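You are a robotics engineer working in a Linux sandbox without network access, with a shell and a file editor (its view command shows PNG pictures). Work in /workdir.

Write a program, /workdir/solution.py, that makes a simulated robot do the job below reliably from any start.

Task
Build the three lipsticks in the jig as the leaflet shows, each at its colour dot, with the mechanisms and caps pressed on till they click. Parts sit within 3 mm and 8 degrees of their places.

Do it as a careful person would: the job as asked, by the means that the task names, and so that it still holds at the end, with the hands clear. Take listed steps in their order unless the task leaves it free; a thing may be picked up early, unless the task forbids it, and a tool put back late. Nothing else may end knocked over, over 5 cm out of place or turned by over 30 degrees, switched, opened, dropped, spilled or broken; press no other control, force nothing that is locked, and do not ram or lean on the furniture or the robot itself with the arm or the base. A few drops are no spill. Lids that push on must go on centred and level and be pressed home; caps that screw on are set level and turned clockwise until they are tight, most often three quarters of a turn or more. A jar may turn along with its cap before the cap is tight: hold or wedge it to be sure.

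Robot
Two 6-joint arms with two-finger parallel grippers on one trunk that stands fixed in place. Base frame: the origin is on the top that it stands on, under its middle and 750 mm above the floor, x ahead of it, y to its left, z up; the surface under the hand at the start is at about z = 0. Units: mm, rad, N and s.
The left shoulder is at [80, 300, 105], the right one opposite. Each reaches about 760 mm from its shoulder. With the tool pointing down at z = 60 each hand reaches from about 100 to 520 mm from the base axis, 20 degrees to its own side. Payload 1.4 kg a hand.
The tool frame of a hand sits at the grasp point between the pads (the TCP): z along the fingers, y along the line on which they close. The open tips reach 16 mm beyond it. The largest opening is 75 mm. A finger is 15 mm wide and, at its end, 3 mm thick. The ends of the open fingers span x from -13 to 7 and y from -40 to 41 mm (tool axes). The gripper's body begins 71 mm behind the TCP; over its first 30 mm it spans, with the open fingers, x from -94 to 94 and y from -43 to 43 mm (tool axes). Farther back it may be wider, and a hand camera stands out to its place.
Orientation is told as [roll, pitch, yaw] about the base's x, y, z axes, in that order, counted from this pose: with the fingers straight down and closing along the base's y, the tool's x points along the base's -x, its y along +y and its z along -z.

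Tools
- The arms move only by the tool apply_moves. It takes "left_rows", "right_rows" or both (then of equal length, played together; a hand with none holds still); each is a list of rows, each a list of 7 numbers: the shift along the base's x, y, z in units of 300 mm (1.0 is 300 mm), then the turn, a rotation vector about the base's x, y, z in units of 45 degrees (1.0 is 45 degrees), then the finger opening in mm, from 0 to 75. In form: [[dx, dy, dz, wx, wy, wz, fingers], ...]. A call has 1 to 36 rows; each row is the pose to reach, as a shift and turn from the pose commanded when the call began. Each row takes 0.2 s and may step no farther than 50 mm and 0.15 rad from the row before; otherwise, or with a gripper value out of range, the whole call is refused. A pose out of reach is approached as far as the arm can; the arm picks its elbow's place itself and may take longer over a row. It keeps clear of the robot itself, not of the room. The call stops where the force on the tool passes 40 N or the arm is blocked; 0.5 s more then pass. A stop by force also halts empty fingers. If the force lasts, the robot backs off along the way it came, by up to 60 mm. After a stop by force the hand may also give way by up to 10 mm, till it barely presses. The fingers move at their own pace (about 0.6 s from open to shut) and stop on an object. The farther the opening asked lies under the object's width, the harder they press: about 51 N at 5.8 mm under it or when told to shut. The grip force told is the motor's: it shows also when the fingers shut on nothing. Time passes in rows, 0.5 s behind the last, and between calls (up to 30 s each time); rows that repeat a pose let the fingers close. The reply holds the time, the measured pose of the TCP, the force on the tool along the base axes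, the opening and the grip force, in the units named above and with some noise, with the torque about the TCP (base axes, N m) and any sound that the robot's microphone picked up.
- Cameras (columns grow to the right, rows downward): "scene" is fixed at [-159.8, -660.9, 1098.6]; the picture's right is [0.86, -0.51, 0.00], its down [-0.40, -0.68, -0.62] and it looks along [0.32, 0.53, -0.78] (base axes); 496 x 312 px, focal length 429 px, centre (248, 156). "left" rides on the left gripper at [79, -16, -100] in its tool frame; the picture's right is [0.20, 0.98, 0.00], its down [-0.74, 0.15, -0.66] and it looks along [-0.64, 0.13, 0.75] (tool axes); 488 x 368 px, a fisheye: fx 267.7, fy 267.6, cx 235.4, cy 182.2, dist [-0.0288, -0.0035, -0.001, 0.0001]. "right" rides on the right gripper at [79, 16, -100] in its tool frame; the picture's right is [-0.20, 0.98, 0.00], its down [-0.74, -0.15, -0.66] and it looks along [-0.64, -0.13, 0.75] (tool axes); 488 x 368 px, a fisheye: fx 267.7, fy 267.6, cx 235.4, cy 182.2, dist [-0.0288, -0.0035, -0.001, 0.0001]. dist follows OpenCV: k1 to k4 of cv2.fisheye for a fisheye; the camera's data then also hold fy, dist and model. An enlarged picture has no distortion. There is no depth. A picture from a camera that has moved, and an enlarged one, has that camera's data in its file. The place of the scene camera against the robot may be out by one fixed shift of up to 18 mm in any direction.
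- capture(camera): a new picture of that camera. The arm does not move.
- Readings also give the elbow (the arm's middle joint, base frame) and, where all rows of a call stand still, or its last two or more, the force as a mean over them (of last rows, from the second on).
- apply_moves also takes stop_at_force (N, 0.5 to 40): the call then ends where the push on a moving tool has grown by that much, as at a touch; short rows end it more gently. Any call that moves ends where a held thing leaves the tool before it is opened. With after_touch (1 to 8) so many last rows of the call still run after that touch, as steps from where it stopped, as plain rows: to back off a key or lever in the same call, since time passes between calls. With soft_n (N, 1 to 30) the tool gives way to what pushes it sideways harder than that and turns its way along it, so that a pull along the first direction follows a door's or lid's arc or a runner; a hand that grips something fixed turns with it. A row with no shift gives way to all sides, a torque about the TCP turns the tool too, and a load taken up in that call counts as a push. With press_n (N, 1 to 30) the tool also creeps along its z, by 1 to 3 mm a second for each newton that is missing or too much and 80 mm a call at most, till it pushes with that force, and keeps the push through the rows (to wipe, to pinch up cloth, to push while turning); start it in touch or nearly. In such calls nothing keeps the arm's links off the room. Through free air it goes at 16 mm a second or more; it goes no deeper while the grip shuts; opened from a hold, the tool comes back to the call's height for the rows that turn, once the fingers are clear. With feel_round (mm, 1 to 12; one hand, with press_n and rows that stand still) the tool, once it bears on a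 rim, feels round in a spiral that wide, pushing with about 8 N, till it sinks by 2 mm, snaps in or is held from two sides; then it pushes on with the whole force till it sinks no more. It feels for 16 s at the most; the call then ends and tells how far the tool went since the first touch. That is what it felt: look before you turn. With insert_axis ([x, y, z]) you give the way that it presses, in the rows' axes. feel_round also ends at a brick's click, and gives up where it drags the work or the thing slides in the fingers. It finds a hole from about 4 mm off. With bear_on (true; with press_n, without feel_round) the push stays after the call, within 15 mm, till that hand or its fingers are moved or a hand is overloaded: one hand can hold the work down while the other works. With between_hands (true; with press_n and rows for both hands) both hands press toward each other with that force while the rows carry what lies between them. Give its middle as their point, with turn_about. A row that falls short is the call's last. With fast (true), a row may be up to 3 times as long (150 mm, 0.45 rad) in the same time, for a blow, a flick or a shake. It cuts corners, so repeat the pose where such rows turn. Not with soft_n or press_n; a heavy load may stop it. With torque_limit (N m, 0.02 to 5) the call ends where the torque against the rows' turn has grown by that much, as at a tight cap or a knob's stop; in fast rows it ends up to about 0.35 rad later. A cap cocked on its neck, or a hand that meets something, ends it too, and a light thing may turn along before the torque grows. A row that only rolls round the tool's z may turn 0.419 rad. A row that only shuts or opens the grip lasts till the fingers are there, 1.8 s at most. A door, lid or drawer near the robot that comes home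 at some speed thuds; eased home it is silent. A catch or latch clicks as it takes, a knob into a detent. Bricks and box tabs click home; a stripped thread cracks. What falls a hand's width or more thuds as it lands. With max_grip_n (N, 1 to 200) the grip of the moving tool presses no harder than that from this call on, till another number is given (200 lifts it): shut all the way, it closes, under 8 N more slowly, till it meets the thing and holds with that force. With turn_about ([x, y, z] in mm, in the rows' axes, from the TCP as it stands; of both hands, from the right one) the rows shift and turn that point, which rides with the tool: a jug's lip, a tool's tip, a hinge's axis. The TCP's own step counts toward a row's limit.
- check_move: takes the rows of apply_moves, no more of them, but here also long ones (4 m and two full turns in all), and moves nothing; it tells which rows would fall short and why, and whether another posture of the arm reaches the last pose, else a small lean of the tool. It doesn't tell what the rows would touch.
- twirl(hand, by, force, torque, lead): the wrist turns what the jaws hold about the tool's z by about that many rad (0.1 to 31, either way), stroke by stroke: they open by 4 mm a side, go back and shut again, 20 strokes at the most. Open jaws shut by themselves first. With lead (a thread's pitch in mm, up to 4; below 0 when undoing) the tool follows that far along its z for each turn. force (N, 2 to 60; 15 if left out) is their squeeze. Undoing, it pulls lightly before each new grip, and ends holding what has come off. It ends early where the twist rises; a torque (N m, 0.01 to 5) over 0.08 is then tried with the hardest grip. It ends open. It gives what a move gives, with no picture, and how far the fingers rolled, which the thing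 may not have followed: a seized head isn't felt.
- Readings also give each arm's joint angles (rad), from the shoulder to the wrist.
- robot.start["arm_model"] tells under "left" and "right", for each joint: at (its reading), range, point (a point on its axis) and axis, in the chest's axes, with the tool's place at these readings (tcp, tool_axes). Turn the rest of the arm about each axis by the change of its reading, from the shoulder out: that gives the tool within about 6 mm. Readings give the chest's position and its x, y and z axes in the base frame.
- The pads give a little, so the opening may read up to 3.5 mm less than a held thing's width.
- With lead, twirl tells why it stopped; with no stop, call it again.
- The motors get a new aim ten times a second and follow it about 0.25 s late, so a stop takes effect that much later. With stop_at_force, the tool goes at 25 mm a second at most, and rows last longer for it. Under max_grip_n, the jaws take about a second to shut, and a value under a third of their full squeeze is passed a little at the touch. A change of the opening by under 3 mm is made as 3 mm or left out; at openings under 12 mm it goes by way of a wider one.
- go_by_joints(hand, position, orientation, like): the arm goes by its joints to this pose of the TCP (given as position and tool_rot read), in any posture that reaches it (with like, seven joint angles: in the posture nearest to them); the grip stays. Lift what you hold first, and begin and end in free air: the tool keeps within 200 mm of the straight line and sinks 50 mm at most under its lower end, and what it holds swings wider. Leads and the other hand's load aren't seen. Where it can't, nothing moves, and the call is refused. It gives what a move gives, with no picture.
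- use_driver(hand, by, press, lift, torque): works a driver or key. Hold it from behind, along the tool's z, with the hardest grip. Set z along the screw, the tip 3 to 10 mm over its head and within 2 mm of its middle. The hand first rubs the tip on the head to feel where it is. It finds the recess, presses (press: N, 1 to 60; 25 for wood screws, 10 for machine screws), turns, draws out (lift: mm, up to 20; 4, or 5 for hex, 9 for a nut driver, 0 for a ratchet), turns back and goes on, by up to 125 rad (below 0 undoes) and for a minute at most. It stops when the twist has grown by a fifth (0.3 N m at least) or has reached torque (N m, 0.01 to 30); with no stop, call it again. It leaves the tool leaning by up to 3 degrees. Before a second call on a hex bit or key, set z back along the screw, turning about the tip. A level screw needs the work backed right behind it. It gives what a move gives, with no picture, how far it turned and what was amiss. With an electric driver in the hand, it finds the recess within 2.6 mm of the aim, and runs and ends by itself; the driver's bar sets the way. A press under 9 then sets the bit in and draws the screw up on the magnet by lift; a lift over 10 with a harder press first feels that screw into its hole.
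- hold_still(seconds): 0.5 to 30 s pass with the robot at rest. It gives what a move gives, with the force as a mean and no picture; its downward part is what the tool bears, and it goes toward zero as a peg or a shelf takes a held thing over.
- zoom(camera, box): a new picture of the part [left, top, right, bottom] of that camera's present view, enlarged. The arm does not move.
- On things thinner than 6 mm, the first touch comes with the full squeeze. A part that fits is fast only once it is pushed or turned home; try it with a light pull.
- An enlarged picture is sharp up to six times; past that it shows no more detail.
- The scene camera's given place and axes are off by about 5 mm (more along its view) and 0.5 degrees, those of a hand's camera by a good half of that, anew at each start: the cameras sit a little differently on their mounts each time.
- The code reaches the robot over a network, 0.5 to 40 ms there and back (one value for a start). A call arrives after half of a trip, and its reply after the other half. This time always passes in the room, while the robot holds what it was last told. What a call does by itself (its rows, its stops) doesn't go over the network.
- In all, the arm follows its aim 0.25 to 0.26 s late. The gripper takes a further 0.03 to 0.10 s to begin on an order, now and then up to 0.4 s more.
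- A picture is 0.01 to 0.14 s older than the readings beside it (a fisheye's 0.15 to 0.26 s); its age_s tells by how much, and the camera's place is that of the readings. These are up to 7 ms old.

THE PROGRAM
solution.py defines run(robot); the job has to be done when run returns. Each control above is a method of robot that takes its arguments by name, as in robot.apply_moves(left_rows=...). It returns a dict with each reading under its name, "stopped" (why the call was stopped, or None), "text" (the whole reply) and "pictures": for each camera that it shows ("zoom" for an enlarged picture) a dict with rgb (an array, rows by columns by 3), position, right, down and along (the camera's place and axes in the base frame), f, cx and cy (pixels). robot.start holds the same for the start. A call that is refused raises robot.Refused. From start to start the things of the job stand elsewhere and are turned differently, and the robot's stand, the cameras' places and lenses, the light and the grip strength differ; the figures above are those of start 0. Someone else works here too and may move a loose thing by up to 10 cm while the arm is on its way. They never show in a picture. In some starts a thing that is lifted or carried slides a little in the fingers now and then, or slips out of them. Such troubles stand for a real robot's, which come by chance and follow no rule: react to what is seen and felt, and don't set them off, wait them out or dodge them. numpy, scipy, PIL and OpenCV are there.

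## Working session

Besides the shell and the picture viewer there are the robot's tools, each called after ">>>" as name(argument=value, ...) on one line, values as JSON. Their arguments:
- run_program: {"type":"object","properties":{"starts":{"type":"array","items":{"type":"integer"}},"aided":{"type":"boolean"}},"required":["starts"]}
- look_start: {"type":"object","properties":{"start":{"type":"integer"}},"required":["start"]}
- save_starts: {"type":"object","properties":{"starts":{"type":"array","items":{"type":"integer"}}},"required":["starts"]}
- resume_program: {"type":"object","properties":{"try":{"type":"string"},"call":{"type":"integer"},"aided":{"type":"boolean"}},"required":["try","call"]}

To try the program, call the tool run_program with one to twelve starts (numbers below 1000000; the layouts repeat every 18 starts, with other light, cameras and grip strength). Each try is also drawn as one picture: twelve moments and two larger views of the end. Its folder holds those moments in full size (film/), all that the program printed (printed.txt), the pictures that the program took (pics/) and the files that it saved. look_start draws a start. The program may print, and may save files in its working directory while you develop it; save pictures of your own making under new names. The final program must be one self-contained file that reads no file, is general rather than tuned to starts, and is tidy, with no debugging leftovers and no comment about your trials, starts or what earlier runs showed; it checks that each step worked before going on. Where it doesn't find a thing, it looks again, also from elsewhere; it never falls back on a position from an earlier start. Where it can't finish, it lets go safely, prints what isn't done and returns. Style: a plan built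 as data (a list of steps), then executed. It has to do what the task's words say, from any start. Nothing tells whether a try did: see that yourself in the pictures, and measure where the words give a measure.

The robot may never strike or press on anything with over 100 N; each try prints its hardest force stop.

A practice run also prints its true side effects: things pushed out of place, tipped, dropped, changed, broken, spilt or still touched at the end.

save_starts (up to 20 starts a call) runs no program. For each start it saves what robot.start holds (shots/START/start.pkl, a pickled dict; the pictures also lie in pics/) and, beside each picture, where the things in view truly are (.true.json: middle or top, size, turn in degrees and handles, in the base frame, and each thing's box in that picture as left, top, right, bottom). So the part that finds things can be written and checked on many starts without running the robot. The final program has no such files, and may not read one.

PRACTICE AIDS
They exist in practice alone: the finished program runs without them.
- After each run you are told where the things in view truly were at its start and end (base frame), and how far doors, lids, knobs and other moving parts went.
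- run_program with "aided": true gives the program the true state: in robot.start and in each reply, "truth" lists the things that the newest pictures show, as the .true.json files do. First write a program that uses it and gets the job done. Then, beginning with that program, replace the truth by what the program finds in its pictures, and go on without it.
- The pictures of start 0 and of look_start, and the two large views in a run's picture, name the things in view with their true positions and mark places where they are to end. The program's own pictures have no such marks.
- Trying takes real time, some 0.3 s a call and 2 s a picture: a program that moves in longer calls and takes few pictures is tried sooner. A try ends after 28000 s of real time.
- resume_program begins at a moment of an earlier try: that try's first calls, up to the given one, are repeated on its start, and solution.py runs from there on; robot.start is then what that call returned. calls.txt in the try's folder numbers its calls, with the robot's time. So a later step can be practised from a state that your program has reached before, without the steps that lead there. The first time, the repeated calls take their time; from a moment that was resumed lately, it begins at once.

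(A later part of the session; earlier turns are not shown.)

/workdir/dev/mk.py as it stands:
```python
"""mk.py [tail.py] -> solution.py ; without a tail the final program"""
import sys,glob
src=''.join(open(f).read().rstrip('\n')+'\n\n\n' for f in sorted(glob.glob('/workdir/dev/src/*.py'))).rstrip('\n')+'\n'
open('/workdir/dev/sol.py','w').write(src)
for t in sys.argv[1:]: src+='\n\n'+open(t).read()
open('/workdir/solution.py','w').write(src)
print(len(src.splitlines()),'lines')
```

```bash
cd /workdir; export OMP_NUM_THREADS=1 OPENBLAS_NUM_THREADS=1; python dev/mk.py; wc solution.py; wc dev/src/*
```

```text
1746 lines
 1746 10429 85246 solution.py
  173   676  5980 dev/src/10_geometry.py
  159  1079  7820 dev/src/20_shapes.py
  199  1306 10788 dev/src/30_vision.py
  166  1024  7959 dev/src/35_parts.py
  243  1354 12200 dev/src/40_arm.py
  128   913  7311 dev/src/50_room.py
   87   486  4565 dev/src/55_calibration.py
   45   283  2290 dev/src/60_search.py
  367  2458 18667 dev/src/70_handling.py
  170   850  7657 dev/src/80_job.py
 1737 10429 85237 total
```

```bash
cd /workdir; sed -n 1,420p solution.py
```

```text
"""Builds three lipsticks in their jig with two soft arms and their hand cameras.

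The arms first calibrate themselves on the jig. Each part is then found, measured, gripped,
measured again in the fingers and lined up with its seat in one picture before it goes in.
Lengths are in mm, angles in rad and forces in N.
"""
import re
from collections import Counter, namedtuple
from contextlib import suppress
from dataclasses import dataclass, field
from itertools import product

import cv2
import numpy as np
from scipy.optimize import least_squares
from scipy.spatial.transform import Rotation

DEG = np.pi / 180
UP = np.array([0.0, 0.0, 1.0])


class Setback(Exception):
    """A step did not work out; the message tells what was seen or felt."""
    weight = 1


class DeadEnd(Setback):
    """A setback after which another try has little hope."""
    weight = 8


# ---------------------------------------------------------------- geometry

def unit(v):
    return v / (np.linalg.norm(v, axis=-1, keepdims=True) + 1e-12)


def turn(rotation_vector):
    return Rotation.from_rotvec(np.array(rotation_vector, float)).as_matrix()


def rotation_vector(matrix):
    return Rotation.from_matrix(matrix).as_rotvec()


def wrap(angle):
    return (angle + np.pi) % (2 * np.pi) - np.pi


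def grid(*axes):
    """All combinations of the values on the axes, one to a row."""
    return np.stack(np.meshgrid(*axes, indexing='ij'), -1).reshape(-1, len(axes)).astype(float)


def span(reach, step):
    count = int(reach / step + 1e-6)
    return np.arange(-count, count + 1) * step


@dataclass
class Pose:
    """A rigid placement, or an array of them."""
    p: np.ndarray
    R: np.ndarray = field(default_factory=lambda: np.eye(3))

    def __post_init__(self):
        self.p = np.array(self.p, float)

    def __matmul__(self, other):
        return Pose(self.p + (self.R @ other.p[..., None])[..., 0], self.R @ other.R)

    def __getitem__(self, index):
        return Pose(self.p[index], self.R[index])

    def inverse(self):
        back = np.swapaxes(self.R, -1, -2)
        return Pose(-(back @ self.p[..., None])[..., 0], back)

    def outward(self, points):
        return np.asarray(points, float) @ self.R.T + self.p

    def inward(self, points):
        return (np.asarray(points, float) - self.p) @ self.R

    def shifted(self, shift):
        return Pose(self.p + shift, self.R)

    def nudged(self, change):
        """Shifted by change[:3] and turned about its own origin by change[3:]."""
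        return Pose(self.p + change[..., :3], turn(change[..., 3:]) @ self.R)

    def change_to(self, other):
        spin = rotation_vector(other.R @ np.swapaxes(self.R, -1, -2))
        return np.concatenate(np.broadcast_arrays(other.p - self.p, spin), -1)

    @property
    def axis(self):
        return self.R[..., 2]

    @property
    def upright(self):
        return self.axis[2] > 0.9


def joined(*series):
    """One array of poses from single poses and arrays of them."""
    return Pose(np.vstack([poses.p for poses in series]), np.vstack([poses.R.reshape(-1, 3, 3) for poses in series]))


def straight(start, goal, step=30.0):
    """Poses that lead from the start straight to the goal."""
    change = start.change_to(goal)
    count = int(max(np.linalg.norm(change[:3]) / step, np.linalg.norm(change[3:]) / 0.11)) + 1
    return start.nudged(np.linspace(0, change, count + 1)[1:])


def attitude(yaw, tilt):
    """Tool axes for fingers that point down and, by the tilt, toward the heading yaw."""
    yaw, tilt = np.broadcast_arrays(yaw, tilt)
    return (turn(np.multiply.outer(yaw, UP)) @ turn(np.multiply.outer(tilt, [0, -1, 0]))
            @ np.diag([-1.0, 1.0, -1.0]))


class Chain:
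    """Kinematics of one arm."""
    JOINTS = [0, 1, 3, 4, 5, 6]

    def __init__(self, model, chest):
        self.home = np.array(model['at'])[self.JOINTS]
        self.limits = np.array(model['range'])[self.JOINTS]
        self.points = np.array(model['point'])[self.JOINTS] + chest
        self.axes = unit(np.array(model['axis'])[self.JOINTS])
        self.tool = Pose(np.add(model['tcp'], chest),
                         turn(rotation_vector(np.transpose(model['tool_axes']))))
        self.foot = self.points[0, :2]

    def links(self, q):
        """The tool's pose, and each joint's place and axis."""
        link, points, axes = Pose(np.zeros(3)), [], []
        for j, (point, axis) in enumerate(zip(self.points, self.axes)):
            spin = turn(np.multiply.outer(q[..., j] - self.home[j], axis))
            link = link @ Pose(point - spin @ point, spin)
            points.append(link.p + link.R @ point)
            axes.append(link.R @ axis)
        return link @ self.tool, np.stack(points, -2), np.stack(axes, -2)

    def polar(self, point):
        x, y = np.moveaxis(np.asarray(point)[..., :2] - self.foot, -1, 0)
        return np.hypot(x, y), np.arctan2(y, x)

    def solve(self, goal):
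        """Joint angles for the goal, limits aside, and whether they meet it."""
        bearing = self.polar(goal.p)[1]
        q = np.tile(self.home, np.shape(bearing) + (1,))
        q[..., 0] += (bearing - self.polar(self.tool.p)[1]) * self.axes[0, 2]
        scale = np.repeat([1.0, 200.0], 3)
        for _ in range(18):
            tool, points, axes = self.links(q)
            error = tool.change_to(goal) * scale
            if np.abs(error).max() < 0.01:
                break
            rates = np.concatenate([np.cross(axes, tool.p[..., None, :] - points), axes], -1) * scale
            step = np.linalg.solve(rates @ np.swapaxes(rates, -1, -2) + 30 * np.eye(6),
                                   rates @ error[..., None])[..., 0]
            q = q + step / np.maximum(1, np.abs(step).max(-1, keepdims=True) / 0.4)
        return q, np.abs(error).max(-1) < 0.5

    def margin(self, q):
        """How far the joints stay from their limits."""
        return np.minimum(q - self.limits[:, 0], self.limits[:, 1] - q).min(-1)


# ---------------------------------------------------------------- shapes
# An outline is an array of points on edges: their places, then their tangents.

def circle(centre, radius, count):
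    angle = 2 * np.pi * (np.arange(count) + 0.5) / count
    cos, sin, zero = np.cos(angle), np.sin(angle), np.zeros(count)
    return np.c_[np.add(centre, radius * np.c_[cos, sin, zero]), -sin, cos, zero]


def line(start, end, count):
    start, end = np.array(start, float), np.array(end, float)
    share = (np.arange(count)[:, None] + 0.5) / count
    return np.c_[start + share * (end - start), np.tile(unit(end - start), (count, 1))]


def placed(edges, pose):
    return np.c_[pose.outward(edges[:, :3]), edges[:, 3:] @ pose.R.T]


class Turned:
    """A round part: its section as (radius, height), the corners of the section that show as
    rims, and the sides of it that show as silhouettes. The origin is in the middle of its foot.
    A polished part on its side mirrors the table, and shows only as a narrower gleam."""

    def __init__(self, section, rims, sides, gleam=None):
        self.section, self.rims, self.sides, self.gleam = np.array(section, float), rims, sides, gleam
        self.radius, self.height = self.section.max(0)
        self.middle = UP * self.height / 2
        self.rim = self.section[self.section[:, 1] > self.height - 2, 0].max() - 0.9
        self.reach = np.hypot(self.radius, self.height / 2)
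        solid = np.zeros((700, 140), np.uint8)
        cv2.fillPoly(solid, [np.round((self.section + [0, 5]) * 10).astype(np.int32)], 1)
        self.solid = cv2.erode(solid, np.ones((3, 3))).astype(bool)

    def contains(self, points):
        column = np.minimum(np.hypot(points[..., 0], points[..., 1]) * 10 + 0.5, 139)
        return self.solid[np.clip(points[..., 2] * 10 + 50.5, 0, 699).astype(int), column.astype(int)]

    def depth(self, rise):
        """How far the part reaches below its middle when its axis has this upward component."""
        r, z = self.section.T
        return np.max(r * np.sqrt(max(0.0, 1 - rise ** 2)) - (z - self.height / 2) * rise)

    def lying(self, heading):
        """The part's pose when it rests on its side over the origin, with its top toward the heading."""
        dip = min(np.arange(9) * DEG, key=lambda dip: self.depth(-np.sin(dip)))
        R = turn(UP * heading) @ turn([0, 90 * DEG + dip, 0])
        return Pose(UP * self.depth(R[2, 2]) - R @ self.middle, R)

    def seen_at(self, pose):
        return Body(self if pose.upright or not self.gleam else self.gleam, pose)

    def outline(self, eye):
        edges = [circle(UP * z, r, int(4 * r) + 12) for r, z in self.section[self.rims]]
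        for k in self.sides:
            (r0, z0), (r1, z1) = self.section[k:k + 2]
            level = r0 + (r1 - r0) * (eye[2] - z0) / (z1 - z0)
            if abs(level) < np.hypot(*eye[:2]):
                for side in (-1, 1):
                    angle = np.arctan2(eye[1], eye[0]) + side * np.arccos(level / np.hypot(*eye[:2]))
                    way = np.array([np.cos(angle), np.sin(angle), 0])
                    edges.append(line(way * r0 + UP * z0, way * r1 + UP * z1, int(abs(z1 - z0) / 1.5) + 1))
        return np.vstack(edges)

    def visible_outline(self, eye):
        edges = self.outline(eye)
        return edges[~blocked(edges[:, :3], eye, Body(self, Pose(np.zeros(3))))]


class Jig:
    """The jig's top, with its origin on the mouth of the middle hole and its dots toward -x."""
    TOP, DEPTH, MOUTH = 19.5, 12.0, 13.3
    HOLES = np.array([[0, 66.0, 0], [0, 0, 0], [0, -66.0, 0]])
    DOTS = HOLES - [25, 0, 0]
    CORNERS = np.array([[-36.0, -112, 0], [28, -112, 0], [28, 112, 0], [-36, 112, 0]])
    middle, reach = np.zeros(3), 120.0

    def contains(self, points):
        x, y, z = np.moveaxis(points, -1, 0)
        return (z < -0.3) & (np.hypot(x, (y + 33) % 66 - 33) > 12.7) & (abs(x + 4) < 32) & (abs(y) < 112)

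    def outline(self, eye=None):
        sides = zip(self.CORNERS, np.roll(self.CORNERS, -1, 0))
        return np.vstack([circle(hole, self.MOUTH, 36) for hole in self.HOLES]
                         + [circle(dot, 6.5, 28) for dot in self.DOTS]
                         + [line(a, b, int(np.linalg.norm(b - a) / 3.5)) for a, b in sides])


class Leaflet:
    """The leaflet that stands behind the jig, with its origin in the middle of its lower edge."""
    CORNERS = np.array([[0, -215.0, 0], [0, 215, 0], [0, 215, 305], [0, -215, 305]])
    USUAL = Pose([205, 0, -Jig.TOP], turn([0, 30 * DEG, 0]))

    def outline(self, eye=None):
        return np.vstack([line(a, b, 50) for a, b in zip(self.CORNERS, np.roll(self.CORNERS, -1, 0))])


class Fingers:
    """The two fingers at an opening, in the tool's frame."""
    BACK = np.array([[5.3, 19.2, -40], [5.0, 7.5, -11.4], [4.6, 3.0, 15.5]])
    FLARE = np.array([[-6.4, 0, 16], [-18.6, 0.1, 2.5], [-47.9, 2.05, -30]])
    TIP = np.array([4.2, 1.5, 17.0])
    PINCH = np.array([-1.0, 0, 16.0])
    middle, reach = np.array([0, 0, -28.0]), 110.0

    def __init__(self, opening):
        self.opening = opening

    def contains(self, points):
        """True within the fingers or the gripper's body, with a margin."""
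        x, y, z = np.moveaxis(points, -1, 0)
        out = abs(y) - self.opening / 2
        thick = np.interp(z, [-70, -11, 16], [34, 8.5, 4])
        finger = (z < 17.6) & (x < 6.5) & (x > 0.9 * z - 22) & (out > 0.04 * (16 - z) - 0.9) & (out < thick)
        return finger | ((z < -58) & (x < 12) & (abs(y) < 62))

    def outline(self, eye=None):
        edges = [line(self.TIP - [0, 0.3, 0], self.TIP + [0, 0.3, 0], 3)]
        for path in (self.BACK, self.FLARE):
            edges += [line(a, b, 20)[2:-2] for a, b in zip(path, path[1:])]
        one = np.vstack(edges) + [0, self.opening / 2, 0, 0, 0, 0]
        return np.vstack([one, one * [1, -1, 1, 1, -1, 1]])


SHAPES = {
    'base': Turned([(0, 0), (11.2, 0), (12, 0.8), (12, 30), (10.8, 30), (10, 29.2), (10, 3), (0, 3)],
                   rims=[2, 3, 4, 5], sides=[2]),
    'weight': Turned([(0, 0), (7.7, 0), (9, 1.35), (9, 10.4), (8, 11.4), (0, 11.4)],
                     rims=[2, 3, 4], sides=[2]),
    'mechanism': Turned([(0, 0), (8.3, 0), (9.75, 1.5), (9.75, 14), (12, 14), (12, 16), (9.7, 16),
                         (9.7, 30.5), (8.4, 32), (8.4, 54), (7.3, 54), (6.5, 53.15), (6.5, 21), (0, 21)],
                        rims=[2, 4, 5, 7, 8, 9, 10, 11], sides=[2],
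                        gleam=Turned([(0, 0), (9.75, 0), (9.75, 14), (7.6, 14), (7.6, 31), (6.5, 31), (6.5, 54),
                                      (0, 54)], rims=[1, 6], sides=[1, 3, 5])),
    'bullet': Turned([(0, 0), (5.6, 0), (6.3, 0.7), (6.3, 11.2), (5.8, 11.2), (5.8, 32.9), (3.7, 37), (0, 39)],
                     rims=[2, 4, 6], sides=[2, 4, 5]),
    'collar': Turned([(10.75, 0), (12, 0), (12, 9), (10.75, 9), (10.05, 8.25), (10.05, 0.65)],
                     rims=[1, 2, 3, 4, 5], sides=[1]),
    'cap': Turned([(10, 0), (12, 0), (12, 38.5), (10.5, 40), (0, 40), (0, 38), (10, 38)],
                  rims=[1, 2, 3], sides=[1]),
}
JIG, LEAFLET = Jig(), Leaflet()
TRAY_FLOOR = 4.0
Body = namedtuple('Body', 'shape pose')


def blocked(points, eye, body):
    """Which of the points the body hides from the eye."""
    points, eye = body.pose.inward(points), body.pose.inward(eye)
    way = unit(eye - points)
    nearest = ((body.shape.middle - points) * way).sum(-1)
    hidden = np.linalg.norm(points + way * nearest[:, None] - body.shape.middle, axis=-1) < body.shape.reach
    start = np.maximum(nearest[hidden] - body.shape.reach, 0.5)
    steps = start[:, None] + np.linspace(0, 2 * body.shape.reach, 130)
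    rays = points[hidden, None] + way[hidden, None] * steps[..., None]
    hidden[hidden] = body.shape.contains(rays).any(-1)
    return hidden


# ---------------------------------------------------------------- pictures

Fit = namedtuple('Fit', 'pose support count covariance')


def spread(shift, spin, axes=np.eye(3)):
    """Covariance of a pose from standard deviations along and about the given axes."""
    frame = np.kron(np.eye(2), axes)
    return frame @ np.diag(np.r_[np.broadcast_to(shift, 3), np.broadcast_to(spin, 3)] ** 2) @ frame.T


def sample(image, pixels, method=cv2.INTER_LINEAR):
    """The image's values at (column, row) places of any array shape."""
    flat = np.clip(pixels.reshape(-1, 2) - 0.5, -9, 9999).astype(np.float32)
    padded = np.pad(flat, ((0, -len(flat) % 512), (0, 0))).reshape(-1, 512, 2)
    values = cv2.remap(image, padded, None, method).reshape(padded.shape[0] * 512, -1)
    return values[:len(flat)].reshape(pixels.shape[:-1] + (-1,))


def edge_field(image):
    """Edge direction at each pixel as (cos, sin) of the doubled angle of its normal. The length is
    near 1 on the crest of a clear edge. Also returns the gradient that counts as mere grain."""
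    gx, gy = (cv2.Sobel(image, -1, *order) / 8 for order in ((1, 0), (0, 1)))
    xx, yy, xy = (gx * gx).sum(-1), (gy * gy).sum(-1), (gx * gy).sum(-1)
    grain = float(max(0.004, 2.5 * np.sqrt(np.percentile((xx + yy)[xx + yy > 0], 35))))
    crest = cv2.dilate(xx + yy, np.ones((5, 5))) + grain ** 2
    return np.dstack([(xx - yy) / crest, 2 * xy / crest]), grain


def doubled(normals):
    return np.stack([normals[..., 0] ** 2 - normals[..., 1] ** 2, 2 * normals[..., 0] * normals[..., 1]], -1)


def displacements(points, origin):
    """How each point moves with each of the six small changes of a pose about origin."""
    swing = np.cross(np.eye(3), (points - origin)[:, None])
    return np.concatenate([np.broadcast_to(np.eye(3), swing.shape), swing], 1)


def shifts(x, y, z=(0.0,)):
    return np.pad(grid(x, y, z), ((0, 0), (0, 3)))


class Picture:
    """An undistorted picture, the pose of its camera and the bodies that stand before all else."""

    def __init__(self, data, camera, screens=()):
        self.camera, self.screens = camera, list(screens)
        self.f, self.centre = data['f'], np.array([data['cx'], data['cy']])
        self.image = cv2.GaussianBlur(data['rgb'].astype(np.float32) / 255, (0, 0), 0.9)
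        self.size = np.array(self.image.shape[1::-1])
        self.field, self.grain = edge_field(self.image)
        self.smooth = {}

    def project(self, points):
        local = self.camera.inward(points)
        return self.centre + self.f * local[..., :2] / np.maximum(local[..., 2:], 1.0)

    def scale(self, point):
        """Pixels to a millimetre at the point."""
        return self.f / max(self.camera.inward(point)[2], 1.0)

    def ground(self, pixels, height):
        """Where the rays of the pixels meet a level plane."""
        rays = np.insert((np.asarray(pixels, float) - self.centre) / self.f, 2, 1.0, -1) @ self.camera.R.T
        return self.camera.p + rays * (self.camera.p[2] - height) / np.maximum(-rays[..., 2:], 0.35)

    def shows(self, points, others=()):
        pixels = self.project(points)
        seen = ((pixels > 4) & (pixels < self.size - 4)).all(-1)
        for body in [*self.screens, *others]:
            seen[seen] = ~blocked(points[seen], self.camera.p, body)
        return seen

    def colour(self, points):
        return np.median(sample(self.image, self.project(points)), 0)

    def outline(self, bodies, others=()):
        """The edges of the bodies that this picture should show."""
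        edges = np.vstack([placed(shape.outline(pose.inward(self.camera.p)), pose) for shape, pose in bodies])
        solid = [body for body in bodies if isinstance(body.shape, (Turned, Jig))]
        return edges[self.shows(edges[:, :3], [*solid, *others])]

    def linearise(self, edges, origin):
        """Pixels and normals of the edges, and how the pixels follow a change of pose about origin."""
        points = edges[:, :3]
        pixels = self.project(points)
        rates = np.stack([(self.project(points + 0.01 * way) - pixels) / 0.01 for way in np.eye(3)], -2)
        along = unit(np.einsum('ni,nij->nj', edges[:, 3:], rates))
```

```bash
cd /workdir; sed -n 420,880p solution.py
```

```text
        along = unit(np.einsum('ni,nij->nj', edges[:, 3:], rates))
        return pixels, along[:, ::-1] * [1, -1], displacements(points, origin) @ rates

    def probe(self, pixels, normals, reach):
        """Distance along each normal to the likeliest edge, and how clear that edge is (0 to 1)."""
        steps = span(reach + 1, 0.5)
        places = pixels[:, None] + normals[:, None] * steps[:, None]
        values = sample(self.image, places, cv2.INTER_CUBIC)
        slope, steps = np.linalg.norm(values[:, 2:] - values[:, :-2], axis=-1), steps[1:-1]
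        left, mid, right = slope[:, :-2], slope[:, 1:-1], slope[:, 2:]
        agree = unit(sample(self.field, places[:, 2:-2])) @ doubled(normals)[..., None]
        clear = (mid >= left) * (mid >= right) * np.clip(2 * agree[..., 0] - 0.8, 0, 1)
        clear = clear * mid ** 2 / (mid ** 2 + self.grain ** 2)
        best = np.argmax(clear * mid ** 0.3 * np.exp(-(steps[1:-1] / reach) ** 2), 1)
        left, mid, right, clear = (a[np.arange(len(pixels)), best] for a in (left, mid, right, clear))
        return steps[best + 1] + 0.25 * (left - right) / np.minimum(left - 2 * mid + right, -1e-9), clear

    def scores(self, edges, origin, changes, step):
        """How well the edges lie on the picture after each of the changes of pose about origin,
        which are a step apart."""
        blur = float(np.clip(np.round(0.8 * step * self.scale(origin)) / 2, 1.5, 6))
        edges = edges[::max(1, len(edges) // 70)]
        wanted = doubled(self.linearise(edges, origin)[1]).astype(np.float32) / len(edges)
        local = self.camera.inward(edges[:, :3]).astype(np.float32)
        moves = (displacements(edges[:, :3], origin) @ self.camera.R).astype(np.float32)
        if blur not in self.smooth:
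            self.smooth[blur] = cv2.GaussianBlur(self.field, (0, 0), blur)
        scores = []
        for some in np.array_split(changes.astype(np.float32), len(changes) // 3000 + 1):
            points = local + np.tensordot(some, moves, (1, 1))
            pixels = self.centre.astype(np.float32) + points[..., :2] * (self.f / np.maximum(points[..., 2:], 1))
            scores.append(np.tensordot(sample(self.smooth[blur], pixels), wanted))
        return np.concatenate(scores)

    def fit(self, bodies, prior, others=(), changes=None, step=1.5):
        """Moves the bodies as one onto the picture's edges. The pose is that of the first body and
        prior is its covariance. The changes are searched first, and the best may be a step off.
        Support is the share of the edges that the picture bears out."""
        expected = pose = bodies[0].pose
        riders = [Body(shape, expected.inverse() @ own) for shape, own in bodies]
        stiffness, scale = np.linalg.inv(prior), self.scale(pose.p)
        sharpness = max(0.4, 0.06 * scale)

        def edges_at(where):
            return self.outline([Body(shape, where @ own) for shape, own in riders], others)

        edges = edges_at(pose)
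        if changes is not None and len(edges) >= 12:
            pose = pose.nudged(changes[np.argmax(self.scores(edges, pose.p, changes, step))])
            edges = edges_at(pose)
        if len(edges) < 12:
            return Fit(expected, 0.0, len(edges), prior)
        own = placed(edges, pose.inverse())
        worth = min(1.0, 60 / len(edges)) / sharpness ** 2
        for reach in np.geomspace(max(4.0, step * scale), 3.75 * sharpness, 6):
            pixels, normals, rates = self.linearise(placed(own, pose), pose.p)
            offset, clear = self.probe(pixels, normals, reach)
            rates = (rates @ normals[..., None])[..., 0]
            change, pull = np.zeros(6), stiffness @ pose.change_to(expected)
            for _ in range(4):
                miss = offset - rates @ change
                weight = worth * clear / (1 + (miss / (0.35 * reach)) ** 2)
                information = stiffness + rates.T @ (rates * weight[:, None])
                change = np.linalg.solve(information, pull + rates.T @ (weight * offset))
            pose = pose.nudged(change)
        support = float(np.mean(clear * np.exp(-(miss / (3 * sharpness)) ** 2)))
        return Fit(pose, support, len(edges), np.linalg.inv(information))

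    def from_above(self, height, step):
        """The edge field of a level plane as seen from above, and the place of each of its cells."""
        corners = self.ground(grid([0, self.size[0]], [0, self.size[1]]), height)
        low = np.maximum(corners.min(0)[:2], [-50, -750])
        high = np.maximum(np.minimum(corners.max(0)[:2], [620, 750]), low + 10 * step)
        x, y = np.meshgrid(np.arange(low[0], high[0], step), np.arange(low[1], high[1], step))
        places = np.dstack([x, y, np.full_like(x, height)])
        pixels = self.project(places)
        inside = ((pixels > 2) & (pixels < self.size - 2)).all(-1)
        top = sample(self.image, np.clip(pixels, 1, self.size - 1))
        return edge_field(top)[0] * inside[..., None].astype(np.float32), places


def match(top_field, edges, step):
    """How well flat edges, given about their origin, meet the field at each of its cells."""
    cells = np.round(edges[:, :2] / step).astype(int)
    half = np.abs(cells).max(0)
    kernel = np.zeros((2 * half[1] + 1, 2 * half[0] + 1, 2), np.float32)
    np.add.at(kernel, (cells[:, 1] + half[1], cells[:, 0] + half[0]), -doubled(edges[:, 3:5]) / len(edges))
    return sum(cv2.filter2D(top_field[..., k], -1, kernel[..., k], borderType=cv2.BORDER_CONSTANT) for k in (0, 1))


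def peaks(scores, count, apart):
    """Indices of the highest local maxima."""
    rows, columns = np.nonzero(scores >= cv2.dilate(scores, np.ones((apart, apart))))
    order = np.argsort(-scores[rows, columns])[:count]
    return list(zip(rows[order], columns[order]))


def find_jig(picture):
    """Searches a whole picture, whose camera may be some degrees off, for the jig."""
    step, guesses = 2.0, []
    top_field, places = picture.from_above(JIG.TOP, step)
    top_field = cv2.GaussianBlur(top_field, (0, 0), 1.2)
    for yaw, size in grid(span(24, 4) * DEG, 1 + span(0.12, 0.04)):
        spin = turn(UP * yaw)
        scores = match(top_field, np.c_[JIG.outline()[:, :3] @ spin.T * size, JIG.outline()[:, 3:] @ spin.T], step)
        for cell in peaks(scores, 2, 15):
            place = picture.camera.p + (places[cell] - picture.camera.p) / size
            guesses.append((scores[cell], Pose(place, spin)))
    guesses.sort(key=lambda guess: -guess[0])
    fits = [picture.fit([Body(JIG, pose)], spread(20.0, 5 * DEG), step=7.0) for _, pose in guesses[:8]]
    return max(fits, key=lambda fit: fit.support * min(1, fit.count / 250))


# ---------------------------------------------------------------- finding parts

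@dataclass(eq=False)
class Part:
    kind: str
    colour: str
    pose: Pose
    support: float = 1.0

    @property
    def shape(self):
        return SHAPES[self.kind]

    @property
    def body(self):
        return Body(self.shape, self.pose)

    @property
    def middle(self):
        return self.pose.outward(self.shape.middle)

    @property
    def top(self):
        return self.pose.outward(UP * self.shape.height)

    def __str__(self):
        return f'{self.colour} {self.kind}'.strip()


def colour_name(rgb, surroundings):
    hue, saturation, value = cv2.cvtColor(np.float32([[rgb]]), cv2.COLOR_RGB2HSV).ravel()
    if saturation * value < 0.18 * value + 0.03:
        return 'black' if value < 0.52 * surroundings.max() else 'steel'
    if hue > 315 or hue < 16:
        return 'red' if saturation > 0.56 else 'pink'
    bands = [(62, 'gold'), (162, 'green'), (198, 'teal'), (250, 'blue'), (315, 'purple')]
    return next(name for limit, name in bands if hue <= limit)


def rings(picture, pose, radii, heights):
    """The colour on circles round a part's axis."""
    return picture.colour(pose.outward(np.vstack([circle(UP * z, r, 16)[:, :3] for r, z in grid(radii, heights)])))


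def shell_colour(name):
    name = 'red' if name == 'pink' else name
    return name if name in ('red', 'black', 'teal') else None


def colour_standing(picture, kind, pose):
    """The colour of a part that stands at the pose, or None if the thing there is not of this kind."""
    shape = SHAPES[kind]
    around = rings(picture, pose, [shape.radius + 9], [0])
    if kind == 'bullet':
        name = colour_name(rings(picture, pose, [2], [18, 22, 26, 30]), around)
        return name if name in ('pink', 'red', 'purple') else None
    core, rim = (rings(picture, pose, radii, [shape.height]) for radii in ([2, 3.5, 5], [shape.rim]))
    hollow = core.sum() < 0.52 * rim.sum()
    name = colour_name(rim if kind in ('collar', 'mechanism') else core, around)
    if kind in ('base', 'cap'):
        return shell_colour(name) if hollow == (kind == 'base') else None
    fitting = {'weight': name == 'steel' and not hollow, 'collar': name == 'gold',
               'mechanism': name in ('steel', 'black', 'blue', 'green')}
    return '' if fitting[kind] else None


def flank(picture, shape, pose, shares=(0.45, 0.55, 0.65, 0.75)):
    """The colour of a part's side that faces the camera, at these shares of its height."""
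    facing = pose @ Pose(0.7 * shape.radius * unit(pose.inward(picture.camera.p) * [1, 1, 0]))
    return rings(picture, facing, [0.3 * shape.radius], np.multiply(shares, shape.height))


def colour_lying(picture, kind, pose):
    """The colour of a part that lies at the pose, or None if the thing there is not of this kind."""
    shape = SHAPES[kind]
    ring = circle(pose.outward(shape.middle), shape.reach + 9, 24)[:, :3]
    around, side = picture.colour(ring), flank(picture, shape, pose)
    if kind in ('base', 'cap'):
        return shell_colour(colour_name(side, np.maximum(around, 0.6)))
    name, foot = colour_name(side, around), colour_name(flank(picture, shape, pose, (0.1, 0.15, 0.2)), around)
    if kind == 'bullet':
        return name if foot == 'steel' and name in ('pink', 'red', 'purple') else None
    if name == foot == ('gold' if kind == 'collar' else 'steel'):
        alike = sum(colour_name(picture.colour(sector), around) == name for sector in np.split(ring, 6))
        return '' if alike < 2 else None
    return None


def right_way_round(picture, part):
    """Whether a lying base or cap shows one of its ends, and that is open or closed as it should be."""
    eye = part.pose.inward(picture.camera.p)
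    top = eye[2] > 0
    slant = unit(eye - UP * top * part.shape.height)[2] * np.sign(eye[2])
    core = rings(picture, part.pose, [2, 4, 6], [top * part.shape.height])
    hollow = core.sum() < 0.6 * flank(picture, part.shape, part.pose).sum()
    return slant > 0.2 and hollow == (top == (part.kind == 'base'))


def in_full_view(picture, shape, pose, others=()):
    ends = np.vstack([circle(UP * z, shape.radius, 12)[:, :3] for z in (0, shape.height)])
    return picture.shows(pose.outward(ends), others).mean() > 0.85


def guesses_for(picture, shape, stance, count):
    """The likeliest poses in a whole picture for a part whose pose over the origin is stance."""
    tile, offsets = 60.0, span(34, 2.0)
    seen = picture.ground(grid(*np.linspace(10, picture.size - 10, 12).T), stance.outward(shape.middle)[2])
    seen = seen[np.linalg.norm(seen - picture.camera.p, axis=-1) < 480]
    guesses = []
    for x, y in np.unique(np.round(seen[:, :2] / tile), axis=0) * tile:
        seen_as, pose = shape.seen_at(stance.shifted([x, y, 0]))
        edges = placed(seen_as.visible_outline(pose.inward(picture.camera.p)), pose)
        scores = picture.scores(edges, pose.p, shifts(offsets, offsets), 2.0).reshape(len(offsets), -1)
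        guesses += [(scores[i, j], pose.shifted([offsets[i], offsets[j], 0])) for i, j in peaks(scores, 4, 7)
                    if 0 < min(i, j) and max(i, j) < len(offsets) - 1]
    return sorted(guesses, key=lambda guess: -guess[0])[:count]


def fit_resting(picture, shape, guess, reach=6.0):
    """Fits a part that stands or lies within reach of the guess, and keeps it as level as that."""
    x, y, yaw = grid(span(reach, 0.75), span(reach, 0.75), span(0 if guess.upright else 9, 3) * DEG).T
    prior = spread([3.0, 3.0, 2.0], np.array([1, 1, 0.1 if guess.upright else 6]) * DEG)
    fit = picture.fit([shape.seen_at(guess)], prior, changes=np.c_[x, y, np.zeros((len(x), 3)), yaw], step=1.0)
    return fit._replace(pose=guess.nudged(guess.change_to(fit.pose) * [1, 1, 1, 0, 0, 1]))


def recognise(picture, kind, guess):
    """The part of this kind that rests near the guess, if there is one. Its support is lower if it was
    seen from afar or lying, and for a base or cap from straight above, where the two look alike."""
    if not in_full_view(picture, SHAPES[kind], guess):
        return None
    fit = fit_resting(picture, SHAPES[kind], guess)
    colour_of = colour_standing if guess.upright else colour_lying
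    colour = colour_of(picture, kind, fit.pose) if fit.support > 0.5 else None
    sight = picture.camera.p - fit.pose.p
    doubt = (max(0.0, np.linalg.norm(sight) - 240) / 700 + 0.1 * (not guess.upright)
             + 0.2 * (guess.upright and kind in ('base', 'cap') and unit(sight)[2] > np.cos(18 * DEG)))
    return None if colour is None else Part(kind, colour, fit.pose, fit.support - doubt)


def standing_parts(picture):
    """The upright parts that a picture may show."""
    found = [recognise(picture, kind, guess) for kind, shape in SHAPES.items()
             for score, guess in guesses_for(picture, shape, Pose(UP * (kind != 'bullet') * TRAY_FLOOR), 10)
             if score > 0.06]
    return [part for part in found if part]


def lying_parts(picture, kind, colour):
    """The parts of this kind and colour that a picture may show on their side."""
    shape = SHAPES[kind]
    guesses = [guess for heading in np.arange(30) * 12 * DEG
               for guess in guesses_for(picture, shape, shape.lying(heading).shifted(UP * TRAY_FLOOR / 2), 12)
               if colour_lying(picture, kind, guess[1]) == colour]
    found = [recognise(picture, kind, guess) for _, guess in sorted(guesses, key=lambda guess: -guess[0])[:16]]
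    return [part for part in found
            if part and part.colour == colour and (kind not in ('base', 'cap') or right_way_round(picture, part))]


def distinct(parts, place, apart):
    """The parts, best first, without those whose place is too near to that of a better one."""
    kept = []
    for part in sorted(parts, key=lambda part: -part.support):
        if all(np.linalg.norm(place(part) - place(other)) > apart for other in kept):
            kept.append(part)
    return kept


# ---------------------------------------------------------------- arms

def camera_pose(data):
    axes = np.c_[data['right'], data['down'], data['along']]
    return Pose(data['position'], turn(rotation_vector(axes)))


def ball(centre, radius):
    """Points that mark out a ball, to be framed in a picture."""
    return centre + radius * unit(grid([-1, 0, 1], [-1, 0, 1], [-1, 0, 1]))


class Misreading:
    """How the tool's true pose follows from the joint readings. Each joint has an offset and sags
    under the hand's weight; at the start pose the position and the sag read as zeroed."""
    USUAL = np.array([[0] * 6, [0, 0.18, 0.23, 0.15, 0.35, 0], [0] * 6]) * DEG
    SCATTER = np.array([[0.4, 0.5, 0.5, 2.2, 1.4, 2.2], [0, 0.06, 0.08, 0.2, 0.3, 0],
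                        [1.5 / DEG] * 3 + [0.2] * 3]) * DEG

    def __init__(self, chain, deviations=0.0):
        self.chain = chain
        self.offsets, self.sag, slack = self.USUAL + self.SCATTER * deviations
        play = self.play(chain.home)
        spin = turn(slack[3:] - (play - self.offsets) @ chain.axes)
        self.anchor = Pose(chain.tool.p + slack[:3] - spin @ chain.links(chain.home + play)[0].p, spin)

    def play(self, q):
        tool, points, axes = self.chain.links(q)
        weight = (tool @ Pose([-30, 0, -110])).p[..., None, :]
        return self.offsets - self.sag * (np.cross(weight - points, UP) * axes).sum(-1) / 100

    def pose_at(self, q):
        return self.anchor @ self.chain.links(q + self.play(q))[0]

    def joints_for(self, poses):
        """The joint readings at which the tool has these poses, and their margin to any limit."""
        q, solved = self.chain.solve(self.anchor.inverse() @ poses)
        q = q - self.play(q)
        return q, np.where(solved, self.chain.margin(q), -1.0)


class Arm:
    """One arm. Its poses are the true ones, as far as its misreading is known."""
    CRUISE, INNER, OUTER = 138.0, 180.0, 330.0
    WIDE = 75.0

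    def __init__(self, robot, side):
        self.robot, self.side, self.inward = robot, side, -1 if side == 'left' else 1
        self.chain = Chain(robot.start['arm_model'][side], robot.start['chest position'])
        self.reply, self.lens = robot.start, robot.start['pictures'][side]
        self.nominal = self.mount = self.told.inverse() @ camera_pose(self.lens)
        self.model, self.opening, self.load = Misreading(self.chain), self.WIDE, None

    def reading(self, name):
        return np.array(self.reply[f'{self.side}_{name}'], float)

    @property
    def told(self):
        spin = Rotation.from_euler('xyz', self.reading('tool_rot')).as_matrix()
        return Pose(self.reading('position'), spin @ attitude(0.0, 0.0))

    @property
    def pose(self):
        return self.model.pose_at(self.chain.solve(self.told)[0])

    def margin(self, poses):
        return self.model.joints_for(poses)[1]

    def told_for(self, poses):
        return self.chain.links(self.model.joints_for(poses)[0])[0]

    def rows(self, changes):
        rows = [[*change[:3] / 300, *change[3:] / (45 * DEG), self.opening] for change in changes]
        return {f'{self.side}_rows': np.array(rows).tolist()}

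    def call(self, control, **arguments):
        try:
            return getattr(self.robot, control)(**arguments)
        except self.robot.Refused as refusal:
            raise Setback(f'the robot refused a call: {refusal}') from refusal

    @property
    def empty(self):
        """Whether the fingers have shut on nothing."""
        return self.reading('width') < 3

    def send(self, changes, **options):
        self.reply = self.call('apply_moves', **self.rows(changes), **options)
        if self.load and self.empty:
            raise Setback(f'the {self.load} is not between the fingers')
        return self.reply

    def follow(self, poses, **options):
        """Moves through the poses and rests at the last."""
        wanted, done = self.told_for(poses), 0
        while done < len(wanted.p):
            ahead = np.vstack([np.zeros(6), self.told.change_to(wanted[done:done + 18])])
            rows = []
            for a, b in zip(ahead, ahead[1:]):
                count = int(max(np.linalg.norm((b - a)[:3]) / 45, np.linalg.norm((b - a)[3:]) / 0.14)) + 1
                rows += list(np.linspace(a, b, count + 1)[1:])
            if self.send(rows + rows[-1:], **options)['stopped']:
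                raise Setback(f"the {self.side} arm was stopped: {self.reply['stopped']}")
            done += 18

    def glide(self, goal, step=30.0, **options):
        """Moves straight to the goal."""
        self.follow(straight(self.pose, goal, step), **options)

    def ease(self, goal, gain, **options):
        """Moves to the goal's height, and makes up for a share of all other error. Each move scatters
        a little, and a full correction would only add to that."""
        here = self.pose
        change = here.change_to(goal)
        self.glide(here.nudged(change * [gain, gain, 1, gain, gain, gain]), **options)

    def settle(self, goal, tolerance, **options):
        """Glides to the goal, and again until the soft joints have come near enough. It backs off
        if something is in the way."""
        start, resting = self.pose, self.reading('wrist_force')
        for gain in (1.0, 0.7, 0.7, 0.7):
            self.ease(goal, gain, **options)
            distance, angle = np.linalg.norm(self.pose.change_to(goal).reshape(2, 3), axis=1)
            if distance < tolerance and angle < tolerance * DEG:
                return
            if gain < 1 and distance > tolerance + 4 and np.linalg.norm(self.reading('wrist_force') - resting) > 8:
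                self.glide(start)
                break
        if distance > tolerance + 4:
            raise Setback(f'the {self.side} arm stays {distance:.0f} mm short of its goal')

    def bear_down(self, start, distance, force, for_click=False):
        """Lowers the tool from about the start pose by the distance, or till it presses with the
        force, skids aside or a click is heard. The soft joints store the push like a spring, so it is
        then taken back. Returns how far the tool got and whether there was a click."""
        def aim_between(first, last, error=np.zeros(6)):
            depths = np.linspace(first, last, int(abs(last - first) / 3) + 2)
            poses = self.told_for(start.nudged(np.outer(depths, [0, 0, -1, 0, 0, 0])))
            changes = poses[0].change_to(poses[1:]) + error
            return self.send([*changes, changes[-1]])

        aside = self.pose.change_to(start) * [1, 1, 0, 0, 0, 0]
        asked = gone = start.p[2] - self.pose.p[2]
        resting, clicked, stopped = self.reading('wrist_force')[2], False, None
        while (not (clicked or stopped) and (for_click or gone < distance - 0.6) and asked - gone < 2.8 * force + 5
               and self.reading('wrist_force')[2] - resting < force):
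            step = np.clip(max(distance - gone, 0.6 * (asked - gone)), 2.0, 9.0)
            reply = aim_between(asked, asked + step, aside * (not for_click))
            asked, gone, aside = asked + step, start.p[2] - self.pose.p[2], 0 * aside
            clicked, stopped = 'snap' in reply['text'] or 'click' in reply['text'], reply['stopped']
            if not for_click and np.linalg.norm((self.pose.p - start.p)[:2]) > 5:
                break
        if asked - gone > 4 and not stopped:
            aim_between(asked, gone + 2.5)
        return gone, clicked

    def station(self, bearing, radius, height, tilt):
        """A pose that faces straight away from the arm's foot."""
        return Pose(np.r_[self.chain.foot + radius * np.array([np.cos(bearing), np.sin(bearing)]), height],
                    attitude(bearing, tilt))

    def raised(self, pose):
        """The pose lifted to where the hand and its load clear everything on the table, away from
        the arm's foot and leaning outward as little as the wrist then needs."""
        if pose.p[2] > self.CRUISE - 6:
            return pose
        radius, bearing = self.chain.polar(pose.p)
        outward = np.array([np.cos(bearing), np.sin(bearing), 0])
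        shift = UP * (self.CRUISE - pose.p[2]) + outward * max(0.0, self.INNER - radius)
        leans = np.outer(np.arange(0, 41, 4) * DEG, np.cross(outward, UP))
        options = pose.nudged(np.c_[np.tile(shift, (len(leans), 1)), leans])
        return options[np.argmax(np.minimum(self.margin(options), 0.04))]

    def climb(self, pose):
        """Poses from the pose straight up out of the parts, and on to the raised pose."""
        clear = pose.shifted(UP * max(0.0, 88 - pose.p[2]))
        return joined(straight(pose, clear), straight(clear, self.raised(pose)))

    def arc(self, start, goal):
        """Poses from start to goal that swing round the arm's foot, drawn in so as to pass the leaflet."""
```

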